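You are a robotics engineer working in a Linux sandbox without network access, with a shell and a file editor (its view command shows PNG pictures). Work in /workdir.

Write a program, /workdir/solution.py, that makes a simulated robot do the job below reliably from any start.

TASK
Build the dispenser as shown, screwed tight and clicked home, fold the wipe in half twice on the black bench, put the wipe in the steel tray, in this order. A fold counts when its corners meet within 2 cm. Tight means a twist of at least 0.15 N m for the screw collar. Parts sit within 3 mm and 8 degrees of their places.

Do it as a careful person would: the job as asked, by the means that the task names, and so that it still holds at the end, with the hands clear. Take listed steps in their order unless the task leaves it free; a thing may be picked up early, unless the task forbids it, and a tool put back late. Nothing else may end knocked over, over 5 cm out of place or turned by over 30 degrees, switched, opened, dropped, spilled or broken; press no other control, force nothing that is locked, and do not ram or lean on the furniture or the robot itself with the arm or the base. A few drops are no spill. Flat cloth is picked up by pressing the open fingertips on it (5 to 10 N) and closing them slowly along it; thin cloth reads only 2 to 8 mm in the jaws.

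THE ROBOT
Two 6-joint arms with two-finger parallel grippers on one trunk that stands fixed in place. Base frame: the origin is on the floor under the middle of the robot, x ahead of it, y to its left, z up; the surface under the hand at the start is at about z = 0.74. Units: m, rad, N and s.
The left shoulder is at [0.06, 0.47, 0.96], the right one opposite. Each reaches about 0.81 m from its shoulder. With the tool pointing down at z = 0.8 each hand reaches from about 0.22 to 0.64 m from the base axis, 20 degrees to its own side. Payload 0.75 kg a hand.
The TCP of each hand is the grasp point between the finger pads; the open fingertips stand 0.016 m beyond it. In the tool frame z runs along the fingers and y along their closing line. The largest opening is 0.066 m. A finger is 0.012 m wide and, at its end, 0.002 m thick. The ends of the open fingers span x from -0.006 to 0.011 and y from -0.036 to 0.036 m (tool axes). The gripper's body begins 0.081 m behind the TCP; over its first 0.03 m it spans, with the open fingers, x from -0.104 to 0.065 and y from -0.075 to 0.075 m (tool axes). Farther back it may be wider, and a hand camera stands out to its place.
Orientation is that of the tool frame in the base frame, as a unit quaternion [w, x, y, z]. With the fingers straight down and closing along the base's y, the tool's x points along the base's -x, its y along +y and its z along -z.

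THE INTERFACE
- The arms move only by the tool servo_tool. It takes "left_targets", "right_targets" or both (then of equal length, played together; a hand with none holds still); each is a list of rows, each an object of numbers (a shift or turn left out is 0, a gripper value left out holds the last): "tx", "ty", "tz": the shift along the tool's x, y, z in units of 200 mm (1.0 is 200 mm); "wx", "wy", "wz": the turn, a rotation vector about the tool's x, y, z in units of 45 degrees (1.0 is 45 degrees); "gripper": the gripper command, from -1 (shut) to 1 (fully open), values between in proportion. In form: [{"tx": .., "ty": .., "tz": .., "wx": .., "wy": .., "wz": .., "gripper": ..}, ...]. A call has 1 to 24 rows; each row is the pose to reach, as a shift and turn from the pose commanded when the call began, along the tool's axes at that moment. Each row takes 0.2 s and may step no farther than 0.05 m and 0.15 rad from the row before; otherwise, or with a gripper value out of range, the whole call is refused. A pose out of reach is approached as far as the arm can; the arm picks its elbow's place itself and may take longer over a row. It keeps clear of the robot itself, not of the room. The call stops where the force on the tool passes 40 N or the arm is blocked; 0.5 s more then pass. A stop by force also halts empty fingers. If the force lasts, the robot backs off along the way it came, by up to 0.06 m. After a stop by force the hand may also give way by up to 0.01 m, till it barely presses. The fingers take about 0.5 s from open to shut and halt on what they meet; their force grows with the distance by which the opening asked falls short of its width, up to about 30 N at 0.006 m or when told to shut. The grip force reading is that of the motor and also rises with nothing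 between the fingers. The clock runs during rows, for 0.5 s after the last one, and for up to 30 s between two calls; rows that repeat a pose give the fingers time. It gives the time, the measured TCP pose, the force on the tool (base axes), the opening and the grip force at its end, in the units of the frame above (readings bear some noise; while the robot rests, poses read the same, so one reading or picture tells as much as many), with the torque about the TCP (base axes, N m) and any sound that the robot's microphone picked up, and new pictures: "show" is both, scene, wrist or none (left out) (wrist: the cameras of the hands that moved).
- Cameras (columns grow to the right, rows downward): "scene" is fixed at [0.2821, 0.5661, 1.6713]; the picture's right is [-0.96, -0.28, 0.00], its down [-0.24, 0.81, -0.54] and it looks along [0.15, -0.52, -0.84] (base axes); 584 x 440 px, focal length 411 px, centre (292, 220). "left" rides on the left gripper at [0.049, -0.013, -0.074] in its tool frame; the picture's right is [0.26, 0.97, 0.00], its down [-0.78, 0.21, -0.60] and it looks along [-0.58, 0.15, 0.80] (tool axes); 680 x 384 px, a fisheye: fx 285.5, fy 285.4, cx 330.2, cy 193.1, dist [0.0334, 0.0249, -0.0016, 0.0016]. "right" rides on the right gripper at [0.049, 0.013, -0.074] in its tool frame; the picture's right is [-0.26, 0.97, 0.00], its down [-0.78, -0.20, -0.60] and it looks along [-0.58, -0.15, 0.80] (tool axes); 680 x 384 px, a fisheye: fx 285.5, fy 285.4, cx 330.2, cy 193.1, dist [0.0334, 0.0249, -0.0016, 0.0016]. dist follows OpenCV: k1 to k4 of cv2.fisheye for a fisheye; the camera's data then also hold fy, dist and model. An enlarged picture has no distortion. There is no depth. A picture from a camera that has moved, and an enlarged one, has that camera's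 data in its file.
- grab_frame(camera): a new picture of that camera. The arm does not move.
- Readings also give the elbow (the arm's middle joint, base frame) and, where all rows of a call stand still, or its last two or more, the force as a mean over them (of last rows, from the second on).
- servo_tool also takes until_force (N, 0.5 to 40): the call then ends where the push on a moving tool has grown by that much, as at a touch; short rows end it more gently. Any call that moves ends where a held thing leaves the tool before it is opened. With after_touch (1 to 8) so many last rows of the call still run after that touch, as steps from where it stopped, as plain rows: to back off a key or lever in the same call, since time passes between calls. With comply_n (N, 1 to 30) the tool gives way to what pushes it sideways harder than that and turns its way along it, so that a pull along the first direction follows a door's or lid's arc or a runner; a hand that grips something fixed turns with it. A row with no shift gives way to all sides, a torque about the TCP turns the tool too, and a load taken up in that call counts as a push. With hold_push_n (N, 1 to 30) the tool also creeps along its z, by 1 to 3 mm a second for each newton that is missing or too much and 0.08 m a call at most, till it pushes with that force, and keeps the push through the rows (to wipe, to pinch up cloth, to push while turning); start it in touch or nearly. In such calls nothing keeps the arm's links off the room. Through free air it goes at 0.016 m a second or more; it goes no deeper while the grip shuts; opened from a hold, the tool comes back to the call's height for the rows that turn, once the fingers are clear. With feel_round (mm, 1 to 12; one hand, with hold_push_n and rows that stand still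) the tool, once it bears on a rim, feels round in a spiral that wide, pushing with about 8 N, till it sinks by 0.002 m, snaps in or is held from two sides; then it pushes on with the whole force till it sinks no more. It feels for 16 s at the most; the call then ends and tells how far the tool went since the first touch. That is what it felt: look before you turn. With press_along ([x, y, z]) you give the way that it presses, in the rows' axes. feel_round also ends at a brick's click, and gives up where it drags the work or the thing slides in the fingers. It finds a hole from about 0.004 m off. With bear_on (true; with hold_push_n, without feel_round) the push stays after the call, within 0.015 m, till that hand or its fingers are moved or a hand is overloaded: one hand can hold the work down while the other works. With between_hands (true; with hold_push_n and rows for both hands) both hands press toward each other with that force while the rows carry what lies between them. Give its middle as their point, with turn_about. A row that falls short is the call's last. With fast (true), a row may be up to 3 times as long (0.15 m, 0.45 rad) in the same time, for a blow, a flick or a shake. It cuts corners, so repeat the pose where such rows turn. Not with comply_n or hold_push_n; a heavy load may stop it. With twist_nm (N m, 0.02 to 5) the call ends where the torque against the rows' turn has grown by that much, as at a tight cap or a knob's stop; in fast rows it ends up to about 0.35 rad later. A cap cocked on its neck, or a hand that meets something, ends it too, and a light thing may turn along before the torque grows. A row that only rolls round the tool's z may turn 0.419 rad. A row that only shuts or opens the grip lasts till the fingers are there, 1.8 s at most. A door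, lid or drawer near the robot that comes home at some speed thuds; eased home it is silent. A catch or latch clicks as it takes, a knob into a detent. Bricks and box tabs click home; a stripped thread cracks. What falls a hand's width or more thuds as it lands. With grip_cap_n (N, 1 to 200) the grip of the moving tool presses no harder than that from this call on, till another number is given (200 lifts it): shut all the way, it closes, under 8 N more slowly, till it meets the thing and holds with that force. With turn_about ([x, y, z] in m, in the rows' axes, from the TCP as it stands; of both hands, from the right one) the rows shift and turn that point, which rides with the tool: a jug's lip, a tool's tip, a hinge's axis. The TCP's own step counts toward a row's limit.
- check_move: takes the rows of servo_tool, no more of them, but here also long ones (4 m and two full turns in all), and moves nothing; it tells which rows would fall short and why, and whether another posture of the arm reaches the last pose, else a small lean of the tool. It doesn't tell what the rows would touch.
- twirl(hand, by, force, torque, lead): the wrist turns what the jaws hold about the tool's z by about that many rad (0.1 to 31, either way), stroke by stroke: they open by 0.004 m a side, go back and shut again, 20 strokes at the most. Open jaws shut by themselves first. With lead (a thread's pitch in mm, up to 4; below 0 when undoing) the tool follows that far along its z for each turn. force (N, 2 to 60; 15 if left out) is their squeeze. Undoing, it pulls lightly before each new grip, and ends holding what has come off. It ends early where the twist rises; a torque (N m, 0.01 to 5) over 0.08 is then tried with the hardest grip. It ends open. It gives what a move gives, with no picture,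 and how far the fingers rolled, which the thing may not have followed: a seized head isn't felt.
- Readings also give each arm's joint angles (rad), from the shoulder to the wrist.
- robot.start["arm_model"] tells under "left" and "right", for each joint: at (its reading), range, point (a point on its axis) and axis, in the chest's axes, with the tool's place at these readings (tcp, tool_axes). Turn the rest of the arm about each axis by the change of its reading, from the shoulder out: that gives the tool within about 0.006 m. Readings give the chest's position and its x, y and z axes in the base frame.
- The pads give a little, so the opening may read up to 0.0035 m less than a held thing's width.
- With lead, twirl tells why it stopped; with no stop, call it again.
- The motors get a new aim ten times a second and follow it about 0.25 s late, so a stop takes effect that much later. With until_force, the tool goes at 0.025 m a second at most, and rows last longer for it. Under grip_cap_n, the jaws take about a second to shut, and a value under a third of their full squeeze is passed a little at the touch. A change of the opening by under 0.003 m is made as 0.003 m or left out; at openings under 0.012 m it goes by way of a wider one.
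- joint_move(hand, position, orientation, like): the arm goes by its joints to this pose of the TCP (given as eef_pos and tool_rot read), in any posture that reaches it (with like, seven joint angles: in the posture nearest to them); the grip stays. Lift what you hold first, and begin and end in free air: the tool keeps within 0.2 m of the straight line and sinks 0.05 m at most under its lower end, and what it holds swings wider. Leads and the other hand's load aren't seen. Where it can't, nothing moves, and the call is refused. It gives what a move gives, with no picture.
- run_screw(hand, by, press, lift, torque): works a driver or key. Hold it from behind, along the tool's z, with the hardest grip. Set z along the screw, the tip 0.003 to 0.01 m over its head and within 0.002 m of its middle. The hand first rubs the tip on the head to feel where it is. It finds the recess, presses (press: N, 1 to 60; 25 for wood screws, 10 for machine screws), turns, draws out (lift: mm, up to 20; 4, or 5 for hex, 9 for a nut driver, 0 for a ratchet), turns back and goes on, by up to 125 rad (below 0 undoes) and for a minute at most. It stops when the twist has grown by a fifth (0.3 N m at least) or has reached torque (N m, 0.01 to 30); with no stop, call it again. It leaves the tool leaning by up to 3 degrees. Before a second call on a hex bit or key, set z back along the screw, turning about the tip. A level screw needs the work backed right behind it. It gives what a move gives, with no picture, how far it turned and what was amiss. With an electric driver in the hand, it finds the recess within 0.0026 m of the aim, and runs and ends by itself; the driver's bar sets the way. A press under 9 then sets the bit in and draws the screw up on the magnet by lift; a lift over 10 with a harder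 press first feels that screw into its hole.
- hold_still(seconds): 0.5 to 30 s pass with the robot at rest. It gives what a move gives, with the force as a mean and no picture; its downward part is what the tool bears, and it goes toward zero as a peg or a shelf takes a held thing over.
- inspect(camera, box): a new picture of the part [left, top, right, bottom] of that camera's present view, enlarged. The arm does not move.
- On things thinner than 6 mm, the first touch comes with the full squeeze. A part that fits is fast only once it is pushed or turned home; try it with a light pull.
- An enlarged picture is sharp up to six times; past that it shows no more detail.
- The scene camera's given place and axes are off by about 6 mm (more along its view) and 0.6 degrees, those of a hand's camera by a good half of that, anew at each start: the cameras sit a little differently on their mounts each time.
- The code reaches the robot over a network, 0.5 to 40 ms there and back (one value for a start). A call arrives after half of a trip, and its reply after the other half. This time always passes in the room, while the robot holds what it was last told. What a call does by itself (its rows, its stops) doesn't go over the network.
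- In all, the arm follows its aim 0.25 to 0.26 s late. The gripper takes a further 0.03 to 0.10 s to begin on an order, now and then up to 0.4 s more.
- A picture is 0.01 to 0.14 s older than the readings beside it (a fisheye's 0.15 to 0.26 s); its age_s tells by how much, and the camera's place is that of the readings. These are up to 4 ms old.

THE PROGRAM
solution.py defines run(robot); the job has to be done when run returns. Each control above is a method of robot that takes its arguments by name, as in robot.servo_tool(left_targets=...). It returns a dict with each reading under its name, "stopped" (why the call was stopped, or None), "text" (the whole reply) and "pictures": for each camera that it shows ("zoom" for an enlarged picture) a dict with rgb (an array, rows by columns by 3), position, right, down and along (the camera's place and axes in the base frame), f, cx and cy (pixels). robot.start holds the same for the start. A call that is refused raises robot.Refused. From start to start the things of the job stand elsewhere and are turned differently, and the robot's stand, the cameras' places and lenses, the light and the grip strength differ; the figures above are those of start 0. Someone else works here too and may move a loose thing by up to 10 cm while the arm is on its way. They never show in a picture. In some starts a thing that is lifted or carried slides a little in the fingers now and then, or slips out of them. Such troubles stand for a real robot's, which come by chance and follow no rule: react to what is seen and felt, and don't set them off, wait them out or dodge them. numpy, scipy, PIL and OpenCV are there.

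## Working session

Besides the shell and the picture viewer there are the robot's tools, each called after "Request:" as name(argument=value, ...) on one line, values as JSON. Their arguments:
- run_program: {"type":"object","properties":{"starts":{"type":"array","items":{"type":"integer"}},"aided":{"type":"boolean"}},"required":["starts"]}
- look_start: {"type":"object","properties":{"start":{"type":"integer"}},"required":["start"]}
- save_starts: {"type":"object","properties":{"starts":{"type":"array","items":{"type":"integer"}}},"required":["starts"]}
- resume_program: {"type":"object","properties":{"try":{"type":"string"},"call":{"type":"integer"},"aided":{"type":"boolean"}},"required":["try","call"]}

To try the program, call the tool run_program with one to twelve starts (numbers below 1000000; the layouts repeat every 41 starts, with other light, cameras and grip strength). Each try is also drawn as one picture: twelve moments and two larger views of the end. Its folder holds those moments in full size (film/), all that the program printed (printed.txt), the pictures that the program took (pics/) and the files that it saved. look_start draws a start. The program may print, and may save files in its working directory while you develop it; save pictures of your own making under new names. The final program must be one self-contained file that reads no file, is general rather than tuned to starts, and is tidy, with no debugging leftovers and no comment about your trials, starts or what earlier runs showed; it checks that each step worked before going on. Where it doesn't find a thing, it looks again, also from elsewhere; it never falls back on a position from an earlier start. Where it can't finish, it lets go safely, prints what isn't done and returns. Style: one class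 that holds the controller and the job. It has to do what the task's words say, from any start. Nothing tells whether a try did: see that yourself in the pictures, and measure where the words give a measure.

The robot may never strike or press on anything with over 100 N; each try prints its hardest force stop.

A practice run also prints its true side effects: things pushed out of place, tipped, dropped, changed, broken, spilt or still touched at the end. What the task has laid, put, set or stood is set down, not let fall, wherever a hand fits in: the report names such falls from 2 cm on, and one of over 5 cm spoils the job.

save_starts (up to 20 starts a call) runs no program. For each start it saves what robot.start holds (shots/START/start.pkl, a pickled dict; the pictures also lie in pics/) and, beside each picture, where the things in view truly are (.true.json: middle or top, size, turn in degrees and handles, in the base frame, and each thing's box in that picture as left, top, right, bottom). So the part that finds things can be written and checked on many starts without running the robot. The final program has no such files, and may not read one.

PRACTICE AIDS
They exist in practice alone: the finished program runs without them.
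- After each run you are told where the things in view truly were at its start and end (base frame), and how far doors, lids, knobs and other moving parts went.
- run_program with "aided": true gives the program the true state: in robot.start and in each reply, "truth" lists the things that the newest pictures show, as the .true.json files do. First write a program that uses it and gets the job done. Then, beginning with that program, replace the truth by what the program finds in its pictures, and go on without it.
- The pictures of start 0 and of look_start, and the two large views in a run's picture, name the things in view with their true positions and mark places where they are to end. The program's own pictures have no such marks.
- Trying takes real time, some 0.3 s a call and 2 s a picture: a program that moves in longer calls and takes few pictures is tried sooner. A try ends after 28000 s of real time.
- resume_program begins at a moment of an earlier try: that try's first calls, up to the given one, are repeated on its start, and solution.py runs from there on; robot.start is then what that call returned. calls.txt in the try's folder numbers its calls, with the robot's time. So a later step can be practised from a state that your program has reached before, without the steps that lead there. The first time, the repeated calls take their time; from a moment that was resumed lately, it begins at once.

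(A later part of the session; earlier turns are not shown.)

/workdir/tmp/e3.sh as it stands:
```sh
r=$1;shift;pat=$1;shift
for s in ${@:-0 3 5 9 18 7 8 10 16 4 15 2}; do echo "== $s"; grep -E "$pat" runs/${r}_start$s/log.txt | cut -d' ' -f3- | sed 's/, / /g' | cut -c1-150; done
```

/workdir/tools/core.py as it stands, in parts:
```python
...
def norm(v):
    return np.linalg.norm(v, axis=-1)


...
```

Request:
run_program(starts=[0,3,5,9,18,7,8,10,16,4,15,2], aided=true)

```text
start 0: the program ran to its end; ended at 306 s after 162 calls; force stops 0; side effects: none; picture: runs/034_start0/film.png
truly, at the start (base frame, m): dispenser bottle middle [0.59, 0.209, 0.783], turned -68.0 degrees; dispenser pump middle [0.66, 0.358, 0.752], turned 157.0 degrees; travel lock sleeve middle [0.44, 0.381, 0.752], turned -84.0 degrees; screw collar middle [0.506, 0.38, 0.747], turned -166.0 degrees; pump dish middle [0.322, 0.244, 0.75], turned 137.0 degrees; dust cover middle [0.355, 0.378, 0.747], turned -147.0 degrees; wipe middle [0.456, -0.036, 0.74], its own corners [[0.306, 0.127, 0.741], [0.294, -0.175, 0.741], [0.597, -0.193, 0.741], [0.609, 0.11, 0.741]], 100% lying open; black bench top [0.602, 0.0, 0.74], turned -90.0 degrees; tray top [0.46, -0.335, 0.744], turned -90.0 degrees; steel tray middle [0.46, -0.335, 0.751], turned -90.0 degrees; pump stand middle [0.585, 0.39, 0.779], turned -90.0 degrees
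truly, at the end (base frame, m): dispenser bottle middle [0.59, 0.209, 0.783], turned -68.0 degrees; dispenser pump middle [0.66, 0.358, 0.752], turned 157.0 degrees; travel lock sleeve middle [0.44, 0.381, 0.752], turned -84.0 degrees; screw collar middle [0.506, 0.38, 0.747], turned -166.0 degrees; pump dish middle [0.322, 0.244, 0.75], turned 137.0 degrees; wipe middle [0.458, -0.327, 0.75], its own corners [[0.511, -0.252, 0.745], [0.511, -0.233, 0.747], [0.503, -0.229, 0.752], [0.514, -0.262, 0.745]], 27% lying open; black bench top [0.602, 0.0, 0.74], turned -90.0 degrees; tray top [0.46, -0.335, 0.744], turned -90.0 degrees; steel tray middle [0.46, -0.335, 0.751], turned -90.0 degrees; pump stand middle [0.585, 0.39, 0.779], turned -90.0 degrees

start 3: the program ran to its end; ended at 325 s after 168 calls; force stops 0; side effects: none; picture: runs/034_start3/film.png
truly, at the start (base frame, m): dispenser bottle middle [0.486, 0.415, 0.783], turned -89.0 degrees; dispenser pump middle [0.337, 0.498, 0.752], turned -64.0 degrees; travel lock sleeve middle [0.341, 0.177, 0.752], turned 51.0 degrees; screw collar middle [0.372, 0.236, 0.747], turned 82.0 degrees; pump dish middle [0.353, 0.363, 0.75], turned -86.0 degrees; dust cover middle [0.573, 0.193, 0.747], turned -78.0 degrees; wipe middle [0.487, -0.019, 0.74], its own corners [[0.327, 0.135, 0.741], [0.334, -0.167, 0.741], [0.637, -0.167, 0.741], [0.631, 0.136, 0.741]], 100% lying open; black bench top [0.602, 0.0, 0.74], turned -90.0 degrees; tray top [0.46, -0.335, 0.744], turned -90.0 degrees; steel tray middle [0.46, -0.335, 0.751], turned -90.0 degrees; pump stand middle [0.585, 0.39, 0.779], turned -90.0 degrees
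truly, at the end (base frame, m): dispenser bottle middle [0.486, 0.415, 0.783], turned -89.0 degrees; dispenser pump middle [0.337, 0.498, 0.752], turned -64.0 degrees; travel lock sleeve middle [0.341, 0.177, 0.752], turned 51.0 degrees; screw collar middle [0.372, 0.236, 0.747], turned 82.0 degrees; pump dish middle [0.353, 0.363, 0.75], turned -86.0 degrees; dust cover middle [0.573, 0.193, 0.747], turned -78.0 degrees; wipe middle [0.459, -0.33, 0.75], its own corners [[0.511, -0.261, 0.745], [0.515, -0.235, 0.753], [0.514, -0.23, 0.754], [0.514, -0.262, 0.744]], 28% lying open; tray top [0.46, -0.335, 0.744], turned -90.0 degrees; steel tray middle [0.46, -0.335, 0.751], turned -90.0 degrees; pump stand middle [0.585, 0.39, 0.779], turned -90.0 degrees; dispenser leaflet middle [0.791, 0.067, 0.873], turned -97.0 degrees

start 5: the program ran to its end; ended at 347 s after 192 calls; force stops 2, the hardest at 40 N; side effects: none; picture: runs/034_start5/film.png
truly, at the start (base frame, m): dispenser bottle middle [0.329, 0.372, 0.783], turned -122.0 degrees; dispenser pump middle [0.407, 0.229, 0.752], turned 114.0 degrees; travel lock sleeve middle [0.506, 0.435, 0.752], turned -59.0 degrees; screw collar middle [0.55, 0.349, 0.747], turned -7.0 degrees; pump dish middle [0.59, 0.232, 0.75], turned -10.0 degrees; dust cover middle [0.525, 0.525, 0.747], turned 112.0 degrees; wipe middle [0.513, 0.013, 0.74], its own corners [[0.36, 0.174, 0.741], [0.353, -0.129, 0.741], [0.657, -0.141, 0.741], [0.663, 0.161, 0.741]], 100% lying open; black bench top [0.602, 0.05, 0.74], turned -90.0 degrees; tray top [0.46, -0.285, 0.744], turned -90.0 degrees; pump stand middle [0.585, 0.44, 0.779], turned -90.0 degrees; steel tray middle [0.46, -0.285,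 0.751], turned -90.0 degrees; dispenser leaflet middle [0.79, 0.221, 0.873], turned -92.0 degrees
truly, at the end (base frame, m): dispenser bottle middle [0.329, 0.372, 0.783], turned -122.0 degrees; dispenser pump middle [0.407, 0.229, 0.752], turned 114.0 degrees; travel lock sleeve middle [0.506, 0.435, 0.752], turned -59.0 degrees; screw collar middle [0.55, 0.349, 0.747], turned -7.0 degrees; dust cover middle [0.525, 0.525, 0.747], turned 112.0 degrees; wipe middle [0.476, -0.29, 0.749], its own corners [[0.555, -0.213, 0.748], [0.547, -0.229, 0.753], [0.539, -0.217, 0.754], [0.544, -0.216, 0.745]], 26% lying open; tray top [0.46, -0.285, 0.744], turned -90.0 degrees; steel tray middle [0.46, -0.285, 0.751], turned -90.0 degrees; pump stand middle [0.585, 0.44, 0.779], turned -90.0 degrees

start 9: the program ran to its end; ended at 329 s after 171 calls; force stops 0; side effects: none; picture: runs/034_start9/film.png
truly, at the start (base frame, m): dispenser bottle middle [0.397, 0.437, 0.783], turned 77.0 degrees; dispenser pump middle [0.647, 0.467, 0.752], turned 177.0 degrees; travel lock sleeve middle [0.374, 0.291, 0.752], turned 113.0 degrees; screw collar middle [0.312, 0.255, 0.747], turned -141.0 degrees; pump dish middle [0.508, 0.481, 0.75], turned 61.0 degrees; dust cover middle [0.586, 0.316, 0.747], turned 7.0 degrees; wipe middle [0.446, 0.039, 0.74], its own corners [[0.303, 0.209, 0.741], [0.277, -0.092, 0.741], [0.579, -0.124, 0.741], [0.606, 0.177, 0.741]], 100% lying open; black bench top [0.602, 0.05, 0.74], turned -90.0 degrees; tray top [0.46, -0.285, 0.744], turned -90.0 degrees; pump stand middle [0.585, 0.44, 0.779], turned -90.0 degrees; steel tray middle [0.46, -0.285, 0.751], turned -90.0 degrees
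truly, at the end (base frame, m): dispenser bottle middle [0.397, 0.437, 0.783], turned 77.0 degrees; dispenser pump middle [0.647, 0.467, 0.752], turned 177.0 degrees; travel lock sleeve middle [0.374, 0.291, 0.752], turned 113.0 degrees; screw collar middle [0.312, 0.255, 0.747], turned -141.0 degrees; pump dish middle [0.508, 0.481, 0.75], turned 61.0 degrees; wipe middle [0.458, -0.286, 0.749], its own corners [[0.506, -0.196, 0.747], [0.521, -0.208, 0.745], [0.516, -0.205, 0.753], [0.509, -0.209, 0.745]], 27% lying open; black bench top [0.602, 0.05, 0.74], turned -90.0 degrees; tray top [0.46, -0.285, 0.744], turned -90.0 degrees; steel tray middle [0.46, -0.285, 0.751], turned -90.0 degrees; pump stand middle [0.585, 0.44, 0.779], turned -90.0 degrees; dispenser leaflet middle [0.771, 0.143, 0.873], turned -78.0 degrees

start 18: the program ran to its end; ended at 344 s after 183 calls; force stops 0; side effects: none; picture: runs/034_start18/film.png
truly, at the start (base frame, m): dispenser bottle middle [0.322, 0.257, 0.783], turned -172.0 degrees; dispenser pump middle [0.417, 0.465, 0.752], turned -24.0 degrees; travel lock sleeve middle [0.468, 0.361, 0.752], turned -152.0 degrees; screw collar middle [0.563, 0.26, 0.747], turned 20.0 degrees; pump dish middle [0.317, 0.403, 0.75], turned -162.0 degrees; dust cover middle [0.545, 0.352, 0.747], turned -69.0 degrees; wipe middle [0.458, 0.003, 0.74], its own corners [[0.298, 0.157, 0.741], [0.304, -0.145, 0.741], [0.608, -0.145, 0.741], [0.602, 0.158, 0.741]], 100% lying open; black bench top [0.552, 0.05, 0.74], turned -90.0 degrees; tray top [0.41, -0.285, 0.744], turned -90.0 degrees; pump stand middle [0.535, 0.44, 0.779], turned -90.0 degrees; steel tray middle [0.41, -0.285, 0.751], turned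 -90.0 degrees
truly, at the end (base frame, m): dispenser bottle middle [0.322, 0.257, 0.783], turned -172.0 degrees; dispenser pump middle [0.417, 0.465, 0.752], turned -24.0 degrees; travel lock sleeve middle [0.468, 0.361, 0.752], turned -152.0 degrees; screw collar middle [0.563, 0.26, 0.747], turned 20.0 degrees; pump dish middle [0.317, 0.403, 0.75], turned -162.0 degrees; dust cover middle [0.545, 0.352, 0.747], turned -69.0 degrees; wipe middle [0.429, -0.288, 0.748], its own corners [[0.497, -0.211, 0.749], [0.497, -0.234, 0.75], [0.513, -0.238, 0.761], [0.493, -0.222, 0.745]], 27% lying open; tray top [0.41, -0.285, 0.744], turned -90.0 degrees; steel tray middle [0.41, -0.285, 0.751], turned -90.0 degrees; pump stand middle [0.535, 0.44, 0.779], turned -90.0 degrees

start 7: the program ran to its end; ended at 344 s after 181 calls; force stops 2, the hardest at 40 N; side effects: none; picture: runs/034_start7/film.png
truly, at the start (base frame, m): dispenser bottle middle [0.395, 0.34, 0.783], turned 103.0 degrees; dispenser pump middle [0.371, 0.183, 0.752], turned -102.0 degrees; travel lock sleeve middle [0.324, 0.355, 0.752], turned -128.0 degrees; screw collar middle [0.312, 0.417, 0.747], turned -87.0 degrees; pump dish middle [0.549, 0.177, 0.75], turned -178.0 degrees; dust cover middle [0.549, 0.258, 0.747], turned 163.0 degrees; wipe middle [0.426, -0.006, 0.74], its own corners [[0.261, 0.143, 0.741], [0.277, -0.159, 0.741], [0.581, -0.149, 0.741], [0.565, 0.153, 0.741]], 100% lying open; black bench top [0.602, 0.0, 0.74], turned -90.0 degrees; tray top [0.46, -0.335, 0.744], turned -90.0 degrees; pump stand middle [0.585, 0.39, 0.779], turned -90.0 degrees; steel tray middle [0.46, -0.335, 0.751], turned -90.0 degrees
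truly, at the end (base frame, m): dispenser bottle middle [0.395, 0.34, 0.783], turned 103.0 degrees; dispenser pump middle [0.371, 0.183, 0.752], turned -102.0 degrees; travel lock sleeve middle [0.324, 0.355, 0.752], turned -128.0 degrees; screw collar middle [0.312, 0.417, 0.747], turned -87.0 degrees; pump dish middle [0.549, 0.177, 0.75], turned -178.0 degrees; dust cover middle [0.549, 0.258, 0.747], turned 163.0 degrees; wipe middle [0.454, -0.335, 0.749], its own corners [[0.513, -0.244, 0.748], [0.514, -0.258, 0.761], [0.5, -0.258, 0.759], [0.509, -0.25, 0.745]], 26% lying open; black bench top [0.602, 0.0, 0.74], turned -90.0 degrees; tray top [0.46, -0.335, 0.744], turned -90.0 degrees; steel tray middle [0.46, -0.335, 0.751], turned -90.0 degrees; pump stand middle [0.585, 0.39, 0.779], turned -90.0 degrees; dispenser leaflet middle [0.775, 0.124, 0.873], turned -75.0 degrees

start 8: the program ran to its end; ended at 350 s after 188 calls; force stops 2, the hardest at 40 N; side effects: none; picture: runs/034_start8/film.png
truly, at the start (base frame, m): dispenser bottle middle [0.318, 0.523, 0.783], turned 151.0 degrees; dispenser pump middle [0.603, 0.219, 0.752], turned 102.0 degrees; travel lock sleeve middle [0.605, 0.166, 0.752], turned 161.0 degrees; screw collar middle [0.308, 0.219, 0.747], turned 142.0 degrees; pump dish middle [0.623, 0.351, 0.75], turned -85.0 degrees; dust cover middle [0.41, 0.448, 0.747], turned 9.0 degrees; wipe middle [0.386, 0.023, 0.74], its own corners [[0.211, 0.16, 0.741], [0.248, -0.14, 0.741], [0.551, -0.109, 0.741], [0.513, 0.192, 0.741]], 100% lying open; black bench top [0.552, 0.05, 0.74], turned -90.0 degrees; tray top [0.41, -0.285, 0.744], turned -90.0 degrees; steel tray middle [0.41, -0.285, 0.751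], turned -90.0 degrees; pump stand middle [0.535, 0.44, 0.779], turned -90.0 degrees
truly, at the end (base frame, m): dispenser bottle middle [0.318, 0.523, 0.783], turned 151.0 degrees; dispenser pump middle [0.603, 0.219, 0.752], turned 102.0 degrees; travel lock sleeve middle [0.605, 0.166, 0.752], turned 161.0 degrees; screw collar middle [0.308, 0.219, 0.747], turned 142.0 degrees; pump dish middle [0.623, 0.351, 0.75], turned -85.0 degrees; dust cover middle [0.41, 0.448, 0.747], turned 9.0 degrees; wipe middle [0.414, -0.286, 0.749], its own corners [[0.466, -0.244, 0.746], [0.482, -0.201, 0.757], [0.467, -0.202, 0.749], [0.474, -0.217, 0.745]], 27% lying open; tray top [0.41, -0.285, 0.744], turned -90.0 degrees; steel tray middle [0.41, -0.285, 0.751], turned -90.0 degrees; pump stand middle [0.535, 0.44, 0.779], turned -90.0 degrees

start 10: the program ran to its end; ended at 342 s after 187 calls; force stops 0; side effects: none; picture: runs/034_start10/film.png
truly, at the start (base frame, m): dispenser bottle middle [0.302, 0.476, 0.783], turned 58.0 degrees; dispenser pump middle [0.441, 0.232, 0.752], turned 129.0 degrees; travel lock sleeve middle [0.688, 0.432, 0.752], turned -8.0 degrees; screw collar middle [0.253, 0.224, 0.747], turned -118.0 degrees; pump dish middle [0.345, 0.222, 0.75], turned 172.0 degrees; dust cover middle [0.289, 0.317, 0.747], turned -14.0 degrees; wipe middle [0.459, 0.009, 0.74], its own corners [[0.304, 0.168, 0.741], [0.3, -0.134, 0.741], [0.604, -0.144, 0.741], [0.608, 0.159, 0.741]], 100% lying open; black bench top [0.552, 0.05, 0.74], turned -90.0 degrees; tray top [0.41, -0.285, 0.744], turned -90.0 degrees; pump stand middle [0.535, 0.44, 0.779], turned -90.0 degrees; steel tray middle [0.41, -0.285, 0.751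], turned -90.0 degrees
truly, at the end (base frame, m): dispenser pump middle [0.441, 0.232, 0.752], turned 129.0 degrees; screw collar middle [0.253, 0.224, 0.747], turned -118.0 degrees; pump dish middle [0.345, 0.222, 0.75], turned 172.0 degrees; dust cover middle [0.289, 0.317, 0.747], turned -14.0 degrees; wipe middle [0.405, -0.284, 0.749], its own corners [[0.451, -0.195, 0.746], [0.468, -0.195, 0.757], [0.46, -0.197, 0.756], [0.45, -0.206, 0.745]], 27% lying open; black bench top [0.552, 0.05, 0.74], turned -90.0 degrees; tray top [0.41, -0.285, 0.744], turned -90.0 degrees; steel tray middle [0.41, -0.285, 0.751], turned -90.0 degrees; dispenser leaflet middle [0.747, 0.139, 0.873], turned -75.0 degrees

start 16: the program ran to its end; ended at 356 s after 194 calls; force stops 0; side effects: none; picture: runs/034_start16/film.png
truly, at the start (base frame, m): dispenser bottle middle [0.69, 0.467, 0.783], turned 1.0 degrees; dispenser pump middle [0.349, 0.534, 0.752], turned 19.0 degrees; travel lock sleeve middle [0.596, 0.204, 0.752], turned -46.0 degrees; screw collar middle [0.377, 0.346, 0.747], turned 109.0 degrees; pump dish middle [0.306, 0.214, 0.75], turned -11.0 degrees; dust cover middle [0.674, 0.102, 0.747], turned 24.0 degrees; wipe middle [0.485, -0.025, 0.74], its own corners [[0.328, 0.132, 0.741], [0.329, -0.171, 0.741], [0.633, -0.175, 0.741], [0.631, 0.127, 0.741]], 100% lying open; black bench top [0.602, 0.0, 0.74], turned -90.0 degrees; tray top [0.46, -0.335, 0.744], turned -90.0 degrees; pump stand middle [0.585, 0.39, 0.779], turned -90.0 degrees; steel tray middle [0.46, -0.335, 0.751], turned -90.0 degrees
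truly, at the end (base frame, m): dispenser bottle middle [0.69, 0.467, 0.783], turned 1.0 degrees; dispenser pump middle [0.349, 0.534, 0.752], turned 19.0 degrees; travel lock sleeve middle [0.596, 0.204, 0.752], turned -46.0 degrees; screw collar middle [0.377, 0.346, 0.747], turned 109.0 degrees; pump dish middle [0.306, 0.214, 0.75], turned -11.0 degrees; dust cover middle [0.674, 0.102, 0.747], turned 24.0 degrees; wipe middle [0.452, -0.34, 0.751], its own corners [[0.507, -0.257, 0.752], [0.529, -0.265, 0.752], [0.478, -0.285, 0.774], [0.503, -0.264, 0.745]], 26% lying open; tray top [0.46, -0.335, 0.744], turned -90.0 degrees; steel tray middle [0.46, -0.335, 0.751], turned -90.0 degrees; pump stand middle [0.585, 0.39, 0.779], turned -90.0 degrees

start 4: the program ran to its end; ended at 340 s after 178 calls; force stops 2, the hardest at 40 N; side effects: none; picture: runs/034_start4/film.png
truly, at the start (base frame, m): dispenser bottle middle [0.492, 0.53, 0.783], turned 21.0 degrees; dispenser pump middle [0.382, 0.297, 0.752], turned -46.0 degrees; travel lock sleeve middle [0.38, 0.53, 0.752], turned 78.0 degrees; screw collar middle [0.569, 0.282, 0.747], turned 9.0 degrees; pump dish middle [0.301, 0.178, 0.75], turned -119.0 degrees; dust cover middle [0.444, 0.419, 0.747], turned -100.0 degrees; wipe middle [0.448, -0.021, 0.74], its own corners [[0.285, 0.129, 0.741], [0.298, -0.173, 0.741], [0.601, -0.166, 0.741], [0.589, 0.137, 0.741]], 100% lying open; black bench top [0.552, 0.0, 0.74], turned -90.0 degrees; tray top [0.41, -0.335, 0.744], turned -90.0 degrees; pump stand middle [0.535, 0.39, 0.779], turned -90.0 degrees; steel tray middle [0.41, -0.335, 0.751], turned -90.0 degrees
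truly, at the end (base frame, m): dispenser bottle middle [0.492, 0.53, 0.783], turned 21.0 degrees; dispenser pump middle [0.382, 0.297, 0.752], turned -46.0 degrees; travel lock sleeve middle [0.38, 0.53, 0.752], turned 78.0 degrees; screw collar middle [0.569, 0.282, 0.747], turned 9.0 degrees; pump dish middle [0.301, 0.178, 0.75], turned -119.0 degrees; dust cover middle [0.444, 0.419, 0.747], turned -100.0 degrees; wipe middle [0.413, -0.328, 0.748], its own corners [[0.468, -0.248, 0.745], [0.485, -0.241, 0.757], [0.473, -0.243, 0.759], [0.472, -0.266, 0.745]], 29% lying open; tray top [0.41, -0.335, 0.744], turned -90.0 degrees; steel tray middle [0.41, -0.335, 0.751], turned -90.0 degrees; pump stand middle [0.535, 0.39, 0.779], turned -90.0 degrees

start 15: the program ran to its end; ended at 333 s after 171 calls; force stops 1, the hardest at 40 N; side effects: none; picture: runs/034_start15/film.png
truly, at the start (base frame, m): dispenser bottle middle [0.579, 0.497, 0.783], turned 72.0 degrees; dispenser pump middle [0.358, 0.175, 0.752], turned -93.0 degrees; travel lock sleeve middle [0.395, 0.313, 0.752], turned 155.0 degrees; screw collar middle [0.314, 0.348, 0.747], turned 137.0 degrees; pump dish middle [0.576, 0.187, 0.75], turned -76.0 degrees; dust cover middle [0.688, 0.386, 0.747], turned -114.0 degrees; wipe middle [0.466, -0.054, 0.74], its own corners [[0.3, 0.093, 0.741], [0.319, -0.209, 0.741], [0.622, -0.195, 0.741], [0.603, 0.107, 0.741]], 100% lying open; black bench top [0.602, 0.0, 0.74], turned -90.0 degrees; steel tray middle [0.46, -0.335, 0.751], turned -90.0 degrees; pump stand middle [0.585, 0.39, 0.779], turned -90.0 degrees
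truly, at the end (base frame, m): dispenser bottle middle [0.579, 0.497, 0.783], turned 72.0 degrees; dispenser pump middle [0.358, 0.175, 0.752], turned -93.0 degrees; travel lock sleeve middle [0.395, 0.313, 0.752], turned 155.0 degrees; screw collar middle [0.314, 0.348, 0.747], turned 137.0 degrees; pump dish middle [0.576, 0.187, 0.75], turned -76.0 degrees; dust cover middle [0.688, 0.386, 0.747], turned -114.0 degrees; wipe middle [0.454, -0.333, 0.749], its own corners [[0.507, -0.251, 0.745], [0.517, -0.243, 0.755], [0.511, -0.249, 0.757], [0.506, -0.258, 0.745]], 27% lying open; tray top [0.46, -0.335, 0.744], turned -90.0 degrees; steel tray middle [0.46, -0.335, 0.751], turned -90.0 degrees; pump stand middle [0.585, 0.39, 0.779], turned -90.0 degrees; dispenser leaflet middle [0.8, 0.03, 0.873], turned -102.0 degrees

start 2: the program ran to its end; ended at 331 s after 176 calls; force stops 0; side effects: none; picture: runs/034_start2/film.png
truly, at the start (base frame, m): dispenser bottle middle [0.442, 0.377, 0.783], turned 32.0 degrees; dispenser pump middle [0.581, 0.506, 0.752], turned 17.0 degrees; travel lock sleeve middle [0.431, 0.303, 0.752], turned -151.0 degrees; screw collar middle [0.703, 0.188, 0.747], turned -161.0 degrees; pump dish middle [0.419, 0.2, 0.75], turned -87.0 degrees; dust cover middle [0.746, 0.503, 0.747], turned 3.0 degrees; wipe middle [0.5, -0.026, 0.74], its own corners [[0.323, 0.108, 0.741], [0.365, -0.192, 0.741], [0.667, -0.155, 0.741], [0.625, 0.145, 0.741]], 100% lying open; black bench top [0.652, 0.0, 0.74], turned -90.0 degrees; tray top [0.51, -0.335, 0.744], turned -90.0 degrees; pump stand middle [0.635, 0.39, 0.779], turned -90.0 degrees
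truly, at the end (base frame, m): dispenser bottle middle [0.442, 0.377, 0.783], turned 32.0 degrees; dispenser pump middle [0.581, 0.506, 0.752], turned 17.0 degrees; travel lock sleeve middle [0.431, 0.303, 0.752], turned -151.0 degrees; screw collar middle [0.703, 0.188, 0.747], turned -161.0 degrees; pump dish middle [0.419, 0.2, 0.75], turned -87.0 degrees; dust cover middle [0.746, 0.503, 0.747], turned 3.0 degrees; wipe middle [0.523, -0.327, 0.748], its own corners [[0.485, -0.24, 0.76], [0.499, -0.228, 0.764], [0.489, -0.232, 0.759], [0.492, -0.241, 0.747]], 28% lying open; black bench top [0.652, 0.0, 0.74], turned -90.0 degrees; tray top [0.51, -0.335, 0.744], turned -90.0 degrees; steel tray middle [0.51, -0.335, 0.751], turned -90.0 degrees; pump stand middle [0.635, 0.39, 0.779], turned -90.0 degrees
```

```bash
cd /workdir; bash tmp/e3.sh 034 "STACK|AT 2 (shut|held|down) l" | cut -c1-110 | sed 's/STACK //; s/ ring.*//'
```

```text
== 0
1 laidl (0 0 1) (-9 8 5) max 13
1 laidr (0 0 1) (1 6 1) max 6
AT 2 held l tip (26 16 37) corners (22 15 50) (14 9 52) w 3.2
AT 2 down l tip (32 9 26) corners (-14 7 4) (21 6 34) (28 2 42) (-16 19 1) w 2.9
2 downl (-16 19 1) (2 -13 3) (37 -14 33) (44 -17 41) max 62
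2 laidl (-16 21 1) (3 -13 0) (-4 -12 17) (1 -23 21) max 31
2 smoothM (-14 31 1) (2 -16 0) (-8 -26 10) (-2 -39 13) max 41
2 smoothC (-10 33 1) (2 -14 0) (-10 -29 0) (-5 -39 6) max 39
2 M #21 c2 (-10 33 1) (2 -14 0) (-10 -29 0) (-5 -39 6) max 39
2 C #22 c0 (0 0 1) (2 -14 0) (-10 -29 0) (-5 -39 6) max 39
3 tray #28 c0 (0 0 1) (1 -10 0) (-4 -28 2) (3 -35 7) max 36
== 3
1 laidl (0 0 1) (-2 6 4) max 7
1 laidr (0 0 1) (-11 1 0) max 11
AT 2 held l tip (32 22 37) corners (14 14 35) (13 7 38) w 2.2
AT 2 down l tip (34 14 25) corners (-21 6 2) (43 10 38) (45 3 43) (-24 10 1) w 2.2
2 downl (-24 10 1) (3 -4 1) (67 0 37) (68 -7 42) max 80
2 laidl (-24 10 1) (2 -5 1) (1 -15 29) (34 -10 42) max 55
2 smoothC (-22 9 1) (3 -6 1) (-9 -17 16) (-9 -17 18) max 27
2 smoothM (-17 17 1) (2 -8 0) (-14 -26 9) (-14 -32 10) max 37
2 M #21 c1 (-17 17 1) (2 -8 0) (-14 -26 9) (-14 -32 10) max 37
2 C #22 c0 (0 0 1) (2 -8 0) (-14 -26 9) (-14 -32 10) max 37
3 tray #28 c0 (0 0 0) (3 -2 1) (-6 -25 9) (-6 -30 10) max 33
== 5
1 laidl (0 0 1) (-1 3 2) max 4
1 laidr (0 0 1) (-2 13 0) max 13
AT 2 held l tip (24 20 35) corners (21 18 41) (14 15 45) w 1.9
AT 2 down l tip (34 9 23) corners (-7 -8 2) (32 8 28) (34 3 36) (1 -6 1) w 1.9
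2 downl (1 -6 1) (-8 -2 1) (31 14 27) (33 9 35) max 55
2 laidl (0 -5 1) (-7 -3 1) (6 14 17) (13 4 17) max 27
2 smoothM (3 1 1) (-8 -3 1) (1 15 15) (14 5 22) max 32
2 smoothC (5 3 1) (-9 -4 1) (-1 14 7) (7 0 6) max 20
2 M #21 c2 (5 3 1) (-9 -4 1) (-1 14 7) (7 0 6) max 20
2 C #22 c0 (0 0 1) (-9 -4 1) (-1 14 7) (7 0 6) max 20
3 tray #28 c1 (0 0 1) (-11 0 3) (-2 13 8) (5 0 9) max 17
== 9
1 laidl (0 0 1) (-12 2 0) max 12
1 laidr (0 0 1) (1 3 1) max 3
AT 2 held l tip (34 21 39) corners (21 15 48) (18 14 45) w 3.0
AT 2 down l tip (32 11 25) corners (1 -4 1) (19 9 28) (30 6 36) (-2 13 1) w 3.4
2 downl (-2 13 1) (3 -17 0) (21 -4 27) (31 -7 35) max 47
2 laidl (2 20 1) (3 -17 2) (-12 1 0) (-7 0 16) max 24
2 smoothC (4 23 1) (3 -16 0) (-13 1 0) (-10 -2 7) max 24
2 smoothM (2 30 1) (2 -17 0) (-14 -1 0) (-10 -6 6) max 22
2 M #21 c2 (2 30 1) (2 -17 0) (-14 -1 0) (-10 -6 6) max 22
2 C #22 c0 (0 0 1) (2 -17 0) (-14 -1 0) (-10 -6 6) max 22
3 tray #28 c0 (0 0 1) (0 -13 2) (-12 2 0) (-8 -2 8) max 20
== 18
1 laidl (0 0 1) (-10 0 0) max 10
1 laidr (0 0 1) (15 30 1) max 33
AT 2 held l tip (38 23 35) corners (42 27 34) (29 10 31) w 2.3
AT 2 down l tip (32 12 26) corners (-9 -3 5) (29 15 20) (42 6 37) (-6 9 1) w 2.3
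2 downl (-6 9 1) (-3 -12 4) (35 6 19) (48 -3 36) max 61
2 laidl (-6 8 1) (-4 -11 0) (20 -13 22) (60 -2 23) max 69
2 smoothM (-12 16 1) (-2 -14 0) (2 -9 16) (-17 -3 27) max 33
2 smoothC (-9 16 1) (-1 -14 0) (-4 -8 4) (-22 -7 15) max 27
2 M #21 c2 (-9 16 1) (-1 -14 0) (-4 -8 4) (-22 -7 15) max 27
2 C #22 c0 (0 0 1) (-1 -14 0) (-4 -8 4) (-22 -7 15) max 27
3 tray #28 c0 (0 0 1) (-6 -10 4) (-2 13 5) (-17 20 16) max 34
== 7
1 laidl (0 0 1) (-2 -4 3) max 5
1 laidr (0 0 1) (-7 11 1) max 13
AT 2 held l tip (34 18 38) corners (24 8 36) (25 8 33) w 3.4
AT 2 down l tip (35 13 26) corners (-7 -2 1) (41 11 33) (47 11 28) (-4 8 1) w 2.3
2 downl (-4 8 1) (-3 -10 0) (46 3 32) (51 3 27) max 62
2 laidl (-6 11 1) (-5 -8 1) (-2 5 21) (64 8 18) max 72
2 smoothC (-4 10 1) (-4 -8 1) (-9 5 14) (1 5 15) max 20
2 smoothM (-6 12 1) (-5 -8 0) (-8 4 14) (1 4 15) max 20
2 M #21 c1 (-6 12 1) (-5 -8 0) (-8 4 14) (1 4 15) max 20
2 C #22 c0 (0 0 1) (-5 -8 0) (-8 4 14) (1 4 15) max 20
3 tray #28 c0 (0 0 1) (-5 -5 3) (-4 9 16) (10 6 14) max 21
== 8
1 laidl (0 0 1) (41 33 9) max 53
1 laidr (0 0 1) (3 1 1) max 3
AT 2 held l tip (31 19 36) corners (21 11 35) (18 3 43) w 3.1
AT 2 down l tip (30 9 25) corners (-2 29 4) (39 5 36) (38 -3 43) (-18 -8 1) w 2.8
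2 downl (-18 -8 1) (16 37 3) (57 13 35) (55 5 42) max 70
2 laidl (-21 -4 1) (17 36 1) (-15 -9 15) (-7 3 8) max 57
2 smoothM (-22 3 0) (18 35 2) (-12 -12 17) (0 -12 6) max 57
2 smoothC (-25 9 0) (13 25 2) (-13 -11 14) (-2 -10 5) max 47
2 M #21 c2 (-25 9 0) (13 25 2) (-13 -11 14) (-2 -10 5) max 47
2 C #22 c0 (0 0 0) (13 25 2) (-13 -11 14) (-2 -10 5) max 47
3 tray #28 c1 (0 0 1) (13 26 1) (-11 -15 12) (4 -16 4) max 48
== 10
1 laidl (0 0 1) (-4 5 2) max 6
1 laidr (0 0 1) (2 8 2) max 8
AT 2 held l tip (23 20 36) corners (17 13 34) (9 8 39) w 2.2
AT 2 down l tip (34 10 23) corners (-11 -9 2) (41 6 28) (40 1 37) (-6 2 1) w 2.2
2 downl (-6 2 1) (-4 -11 1) (47 5 27) (47 -1 36) max 63
2 laidl (-6 2 1) (-4 -11 1) (6 -4 41) (33 12 47) max 63
2 smoothC (-2 2 1) (-4 -12 0) (-20 -14 10) (-17 -12 10) max 27
2 smoothM (0 4 1) (-4 -11 0) (-20 -14 10) (-15 -13 10) max 27
2 M #21 c2 (0 4 1) (-4 -11 0) (-20 -14 10) (-15 -13 10) max 27
2 C #22 c0 (0 0 1) (-4 -11 0) (-20 -14 10) (-15 -13 10) max 27
3 tray #28 c0 (0 0 1) (-3 -11 1) (-20 -7 12) (-11 -7 11) max 24
== 16
1 laidl (0 0 1) (-2 0 0) max 2
1 laidr (0 0 1) (-2 15 2) max 15
AT 2 held l tip (44 25 39) corners (40 26 49) (27 16 41) w 3.7
AT 2 down l tip (32 10 25) corners (-13 -2 2) (32 10 25) (42 23 29) (-7 4 1) w 2.0
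2 downl (-7 4 1) (-6 -6 1) (39 6 24) (49 19 28) max 67
2 laidl (-7 3 1) (-6 -6 1) (24 6 35) (59 -4 20) max 67
2 smoothM (-5 8 1) (-5 -7 0) (-22 -6 13) (54 13 37) max 82
2 smoothC (-8 13 0) (-6 -7 1) (-24 -8 3) (27 10 39) max 65
2 M #21 c2 (-8 13 0) (-6 -7 1) (-24 -8 3) (27 10 39) max 65
2 C #22 c0 (0 0 0) (-6 -7 1) (-24 -8 3) (27 10 39) max 65
3 tray #28 c0 (0 0 1) (-5 -6 7) (-25 4 7) (29 18 29) max 60
== 4
1 laidl (0 0 1) (-14 5 3) max 15
1 laidr (0 0 1) (-1 4 8) max 9
AT 2 held l tip (32 18 36) corners (22 6 42) (22 3 37) w 2.0
AT 2 down l tip (36 11 23) corners (-13 -1 7) (44 9 27) (49 0 36) (-13 17 1) w 1.8
2 downl (-13 17 1) (0 -18 6) (57 -9 26) (62 -17 35) max 73
2 laidl (-8 18 1) (0 -20 0) (-14 -19 23) (70 -15 35) max 85
2 smoothC (-8 18 1) (0 -20 0) (-19 -23 12) (-9 -19 12) max 32
2 smoothM (-9 23 1) (0 -20 0) (-19 -24 11) (-9 -21 11) max 33
2 M #21 c1 (-9 23 1) (0 -20 0) (-19 -24 11) (-9 -21 11) max 33
2 C #22 c0 (0 0 1) (0 -20 0) (-19 -24 11) (-9 -21 11) max 33
3 tray #28 c0 (0 0 1) (0 -18 0) (-18 -23 12) (-6 -23 14) max 32
== 15
1 laidl (0 0 1) (-6 6 6) max 10
1 laidr (0 0 1) (8 4 5) max 10
AT 2 held l tip (31 18 36) corners (25 2 43) (24 5 34) w 3.1
AT 2 down l tip (32 11 26) corners (-11 -3 3) (38 2 38) (45 9 32) (-13 7 1) w 2.8
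2 downl (-13 7 1) (2 -10 2) (51 -5 37) (59 2 31) max 66
2 laidl (-13 7 1) (1 -11 1) (41 -4 42) (74 -5 4) max 74
2 smoothM (-14 13 1) (2 -12 1) (-11 -17 13) (-8 -11 13) max 24
2 smoothC (-14 14 1) (2 -11 0) (-11 -18 7) (-9 -11 7) max 22
2 M #21 c1 (-14 14 1) (2 -11 0) (-11 -18 7) (-9 -11 7) max 22
2 C #22 c0 (0 0 1) (2 -11 0) (-11 -18 7) (-9 -11 7) max 22
3 tray #28 c0 (0 0 1) (-2 -6 0) (-14 -12 10) (-7 -7 12) max 21
== 2
1 laidl (0 0 1) (-4 8 15) max 18
1 laidr (0 0 1) (5 11 1) max 12
AT 2 held l tip (36 26 38) corners (27 17 34) (20 14 41) w 2.5
AT 2 down l tip (31 11 26) corners (-4 -1 15) (37 7 31) (36 5 41) (-4 6 1) w 3.0
2 downl (-4 6 1) (1 -7 14) (41 1 30) (40 -1 40) max 57
2 laidl (-4 6 1) (1 -6 16) (-13 -8 19) (46 7 37) max 63
2 smoothC (-6 11 1) (0 -11 9) (-16 -12 8) (-10 -13 10) max 22
2 smoothM (-6 16 1) (0 -10 9) (-17 -12 8) (-9 -14 10) max 22
2 M #21 c4 (-6 16 1) (0 -10 9) (-17 -12 8) (-9 -14 10) max 22
2 C #22 c0 (0 0 1) (0 -10 9) (-17 -12 8) (-9 -14 10) max 22
3 tray #28 c0 (0 0 4) (0 -7 13) (-14 5 17) (-8 -4 12) max 23
```

```bash
cd /workdir && cat tools/m.py; fs=""; for s in 0 3 5 9 18 7 8 10 16 4 15 2; do fs="$fs $(ls runs/034_start$s/t*_fold2.jpg)"; done; python tools/m.py 4 480 360 $fs
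```

```text
import sys,re
from PIL import Image, ImageDraw
cols,w,h=map(int,sys.argv[1:4]);files=sys.argv[4:]
M=Image.new('RGB',(w*cols,h*((len(files)+cols-1)//cols)));d=ImageDraw.Draw(M)
for k,f in enumerate(files):
    i=Image.open(f).convert('RGB');s=min(w/i.width,h/i.height);i=i.resize((int(i.width*s),int(i.height*s)),Image.LANCZOS)
    M.paste(i,((k%cols)*w,(k//cols)*h));d.text(((k%cols)*w+3,(k//cols)*h+3),re.sub(r'.*start|\.jpg|\.png','',f),fill=(255,255,0))
M.save('/workdir/tmp/m.jpg',quality=90)
```

View /workdir/tmp/m.jpg

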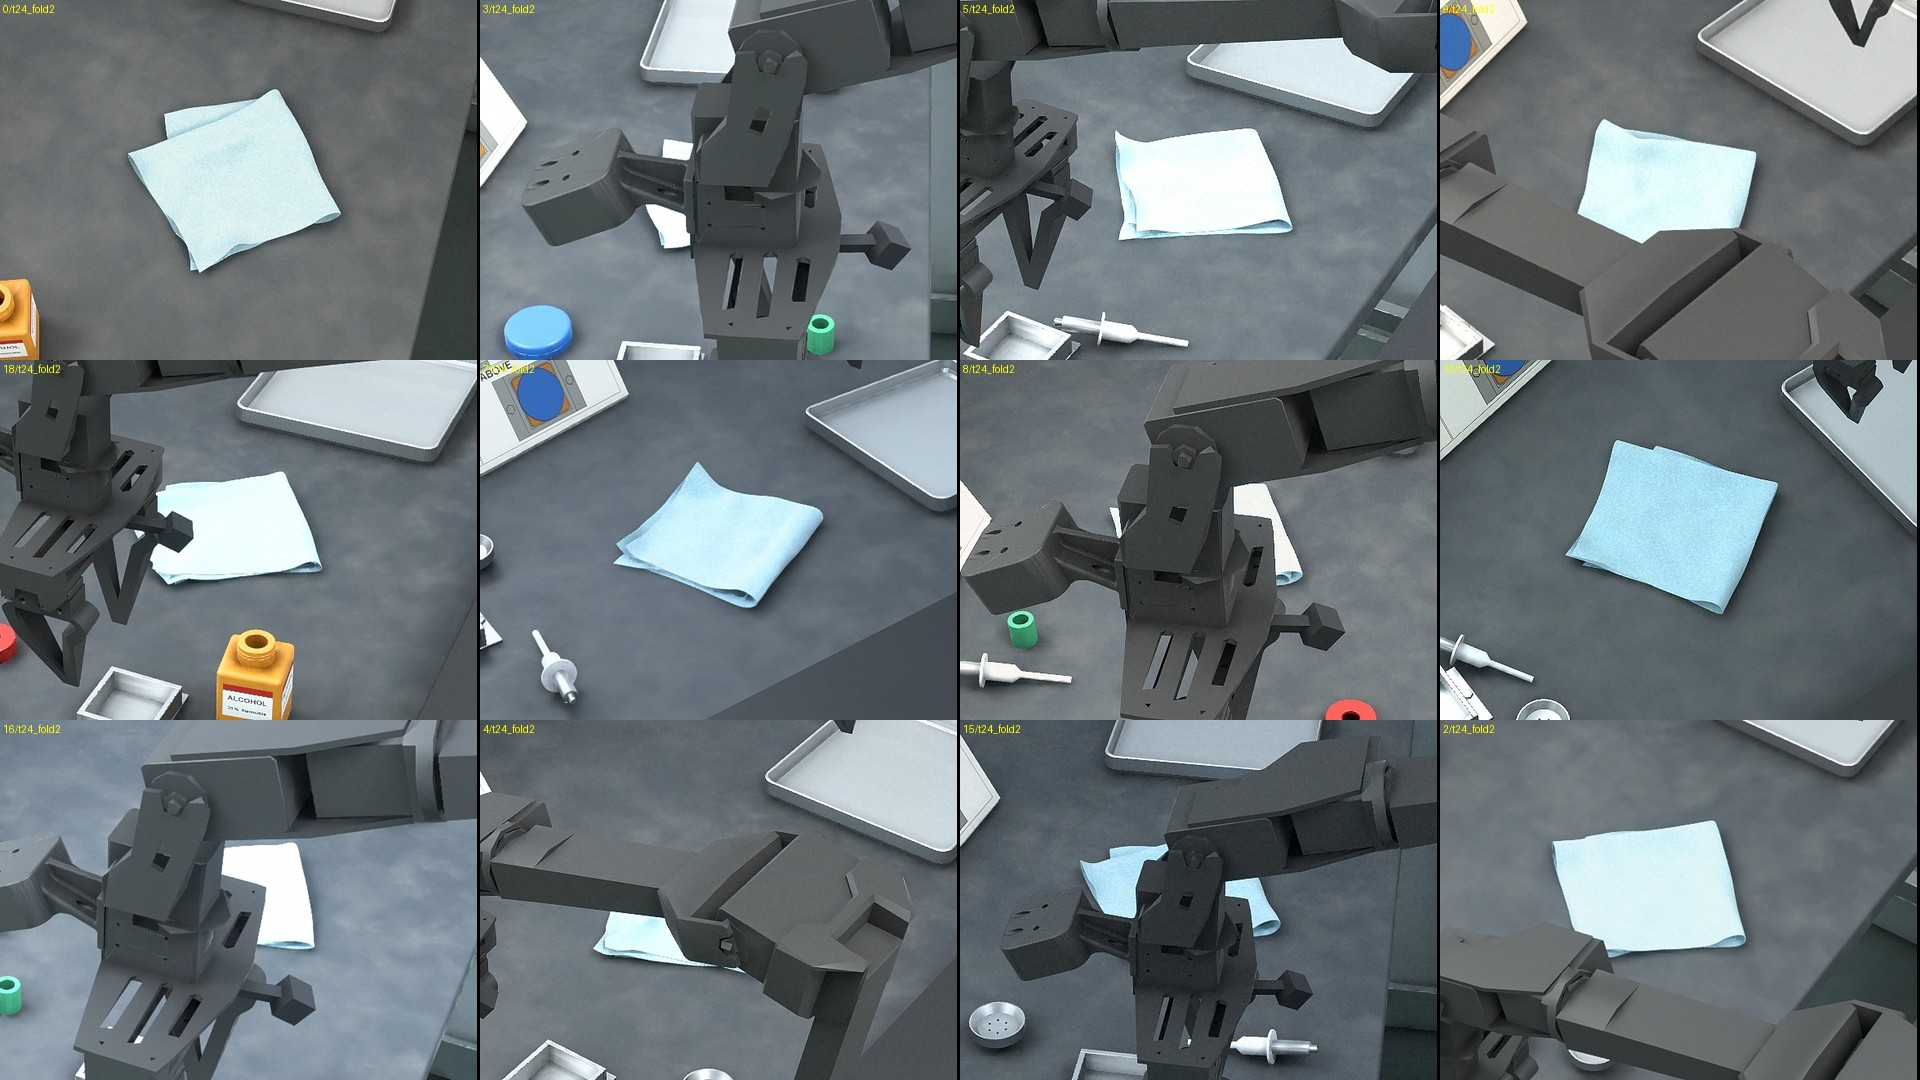

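```bash
cd /workdir; for s in 0 3 5 9 18 7 8 10 16 4 15 2; do echo "== $s"; awk '/OUTLINE/{n++} n==1' runs/034_start$s/log.txt | grep -E "SEEN|OUTLINE|AT 2 down r|stances" | cut -d' ' -f3- | python3 -c "
import sys,re,numpy as np
L=sys.stdin.read().split('\n');o=[];st=''
for l in L:
    v=[float(x) for x in re.findall(r'-?\d+\.?\d*',l)]
    if l.startswith('OUTLINE'):P=np.reshape(v,(4,3));print('sides',np.linalg.norm(P-np.roll(P,-1,0),axis=1).round(),end=' ')
    elif l.startswith('SEEN'):o.append(re.sub(r'\s+',' ',re.sub(r'(-?\d+\.\d*)',lambda m:str(round(float(m[1]))),l[5:])).replace('vision ','').replace('truth','t').replace('[ ','[').replace(' ]',']').replace('left','\n L').replace('right','R'))
    elif l.startswith('stances'):st=l
    elif l.startswith('AT'):print(l[10:34],end=' ')
w=re.findall(r'\(\S+ (-?\d+ -?\d+ -?\d+)\)\)',st);print(w,' '.join(o))
"; done
```

```text
== 0
sides [302. 145. 317. 147.] r tip (44 23 20) corners ['42 45 45', '-128 -30 45'] 
 L [-2 -8] t [7 -10 4] [0 0 1] R [11 14] t 
 L [1 -2] t [8 -4 4] [1 7 1] R [1 6] t 
 L [2 0] t [6 -1 4] [-1 10 1] R [2 4] t
== 3
sides [295. 103. 289. 139.] r tip (42 24 18) corners ['27 45 60', '-147 0 60'] 
 L [20 4] t [21 5 2] [18 10 1] R [28 -10] t 
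 L None t [1 1 2] [-2 6 1] R None t 
 L [19 -5] t [1 1 2] [-3 4 1] R [3 -4] t
== 5
sides [303. 140. 318. 140.] r tip (43 20 20) corners ['26 45 45', '-145 -15 45'] 
 L [3 -4] t [2 5 3] [7 0 1] R [3 0] t 
 L None t [0 6 3] [4 2 1] R [5 -2] t 
 L None t [-2 6 3] [2 0 1] R [3 0] t
== 9
sides [303. 141. 317. 146.] r tip (43 23 23) corners ['27 60 60', '-144 -15 60'] 
 L [8 -12] t [10 -11 1] [8 4 1] R [10 12] t 
 L None t [2 -4 1] [0 11 1] R [2 6] t 
 L None t [1 -3 1] [-1 12 1] R [3 3] t
== 18
sides [303. 139. 318. 147.] r tip (47 32 21) corners ['29 60 60', '-142 -15 45'] 
 L [15 -28] t [17 -32 1] [16 -19 1] R [9 32] t 
 L None t [2 -13 1] [1 0 1] R [3 15] t 
 L None t [1 -6 1] [-1 6 1] R [3 6] t
== 7
sides [305. 141. 315. 142.] r tip (40 20 21) corners ['24 30 60', '-147 0 60'] 
 L [5 -1] t [7 -1 1] [8 7 1] R [8 0] t 
 L None t [2 -1 1] [3 8 1] R None t 
 L [2 -2] t [0 -2 1] [0 7 1] R [7 -1] t
== 8
sides [301. 139. 316. 131.] r tip (45 23 23) corners ['26 45 60', '-144 -30 60'] 
 L [17 -18] t [33 29 10] [10 -16 1] R [11 16] t 
 L None t [11 33 10] [-11 -12 1] R [0 13] t 
 L None t [11 34 10] [-11 -11 1] R [2 12] t
== 10
sides [304. 137. 317. 136.] r tip (43 25 23) corners ['26 45 60', '-144 -15 60'] 
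 L [-5 1] t [10 -3 4] [5 3 1] R [2 -1] t 
 L None t [2 -3 4] [-2 3 1] R [4 -1] t 
 L [17 -2] t [1 -2 5] [-2 3 1] R [2 -1] t
== 16
sides [304. 140. 317. 143.] r tip (42 25 23) corners ['25 45 60', '-146 -15 60'] 
 L [-5 4] t [1 1 1] [3 5 1] R [6 -1] t 
 L None t [6 -2 1] [8 3 1] R [2 1] t 
 L [24 -2] t [-1 -1 1] [1 3 1] R [3 2] t
== 4
sides [303. 139. 315. 147.] r tip (44 35 22) corners ['29 45 60', '-142 0 45'] 
 L [-2 3] t [3 1 4] [0 18 1] R [9 -4] t 
 L None t [4 0 4] [2 16 1] R None t 
 L None t [1 -3 4] [-1 14 1] R [4 0] t
== 15
sides [301. 142. 317. 140.] r tip (43 27 21) corners ['26 45 60', '-144 0 60'] 
 L [10 -14] t [13 -13 1] [10 -6 1] R [10 9] t 
 L None t [3 -6 1] [-1 1 1] R [2 3] t 
 L [19 -4] t [1 -6 1] [-2 3 1] R [3 0] t
== 2
sides [305. 138. 319. 146.] r tip (46 21 22) corners ['38 45 45', '-133 -45 45'] 
 L [8 -6] t [18 -3 17] [12 0 1] R [7 11] t 
 L [4 0] t [11 3 17] [5 5 1] R [2 6] t 
 L None t [7 4 17] [1 7 1] R [0 3] t
```

```bash
cd /workdir && fs=""; for s in 0 7 10 5; do fs="$fs $(ls runs/034_start$s/t*_held.jpg) $(ls runs/034_start$s/t*_down.jpg | sed -n 2p) $(ls runs/034_start$s/t*_laid.jpg | sed -n 2p) $(ls runs/034_start$s/t*_smooth?.jpg | sed -n 1p)"; done; python tools/m.py 4 480 360 $fs
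```

```text
(no output)
```

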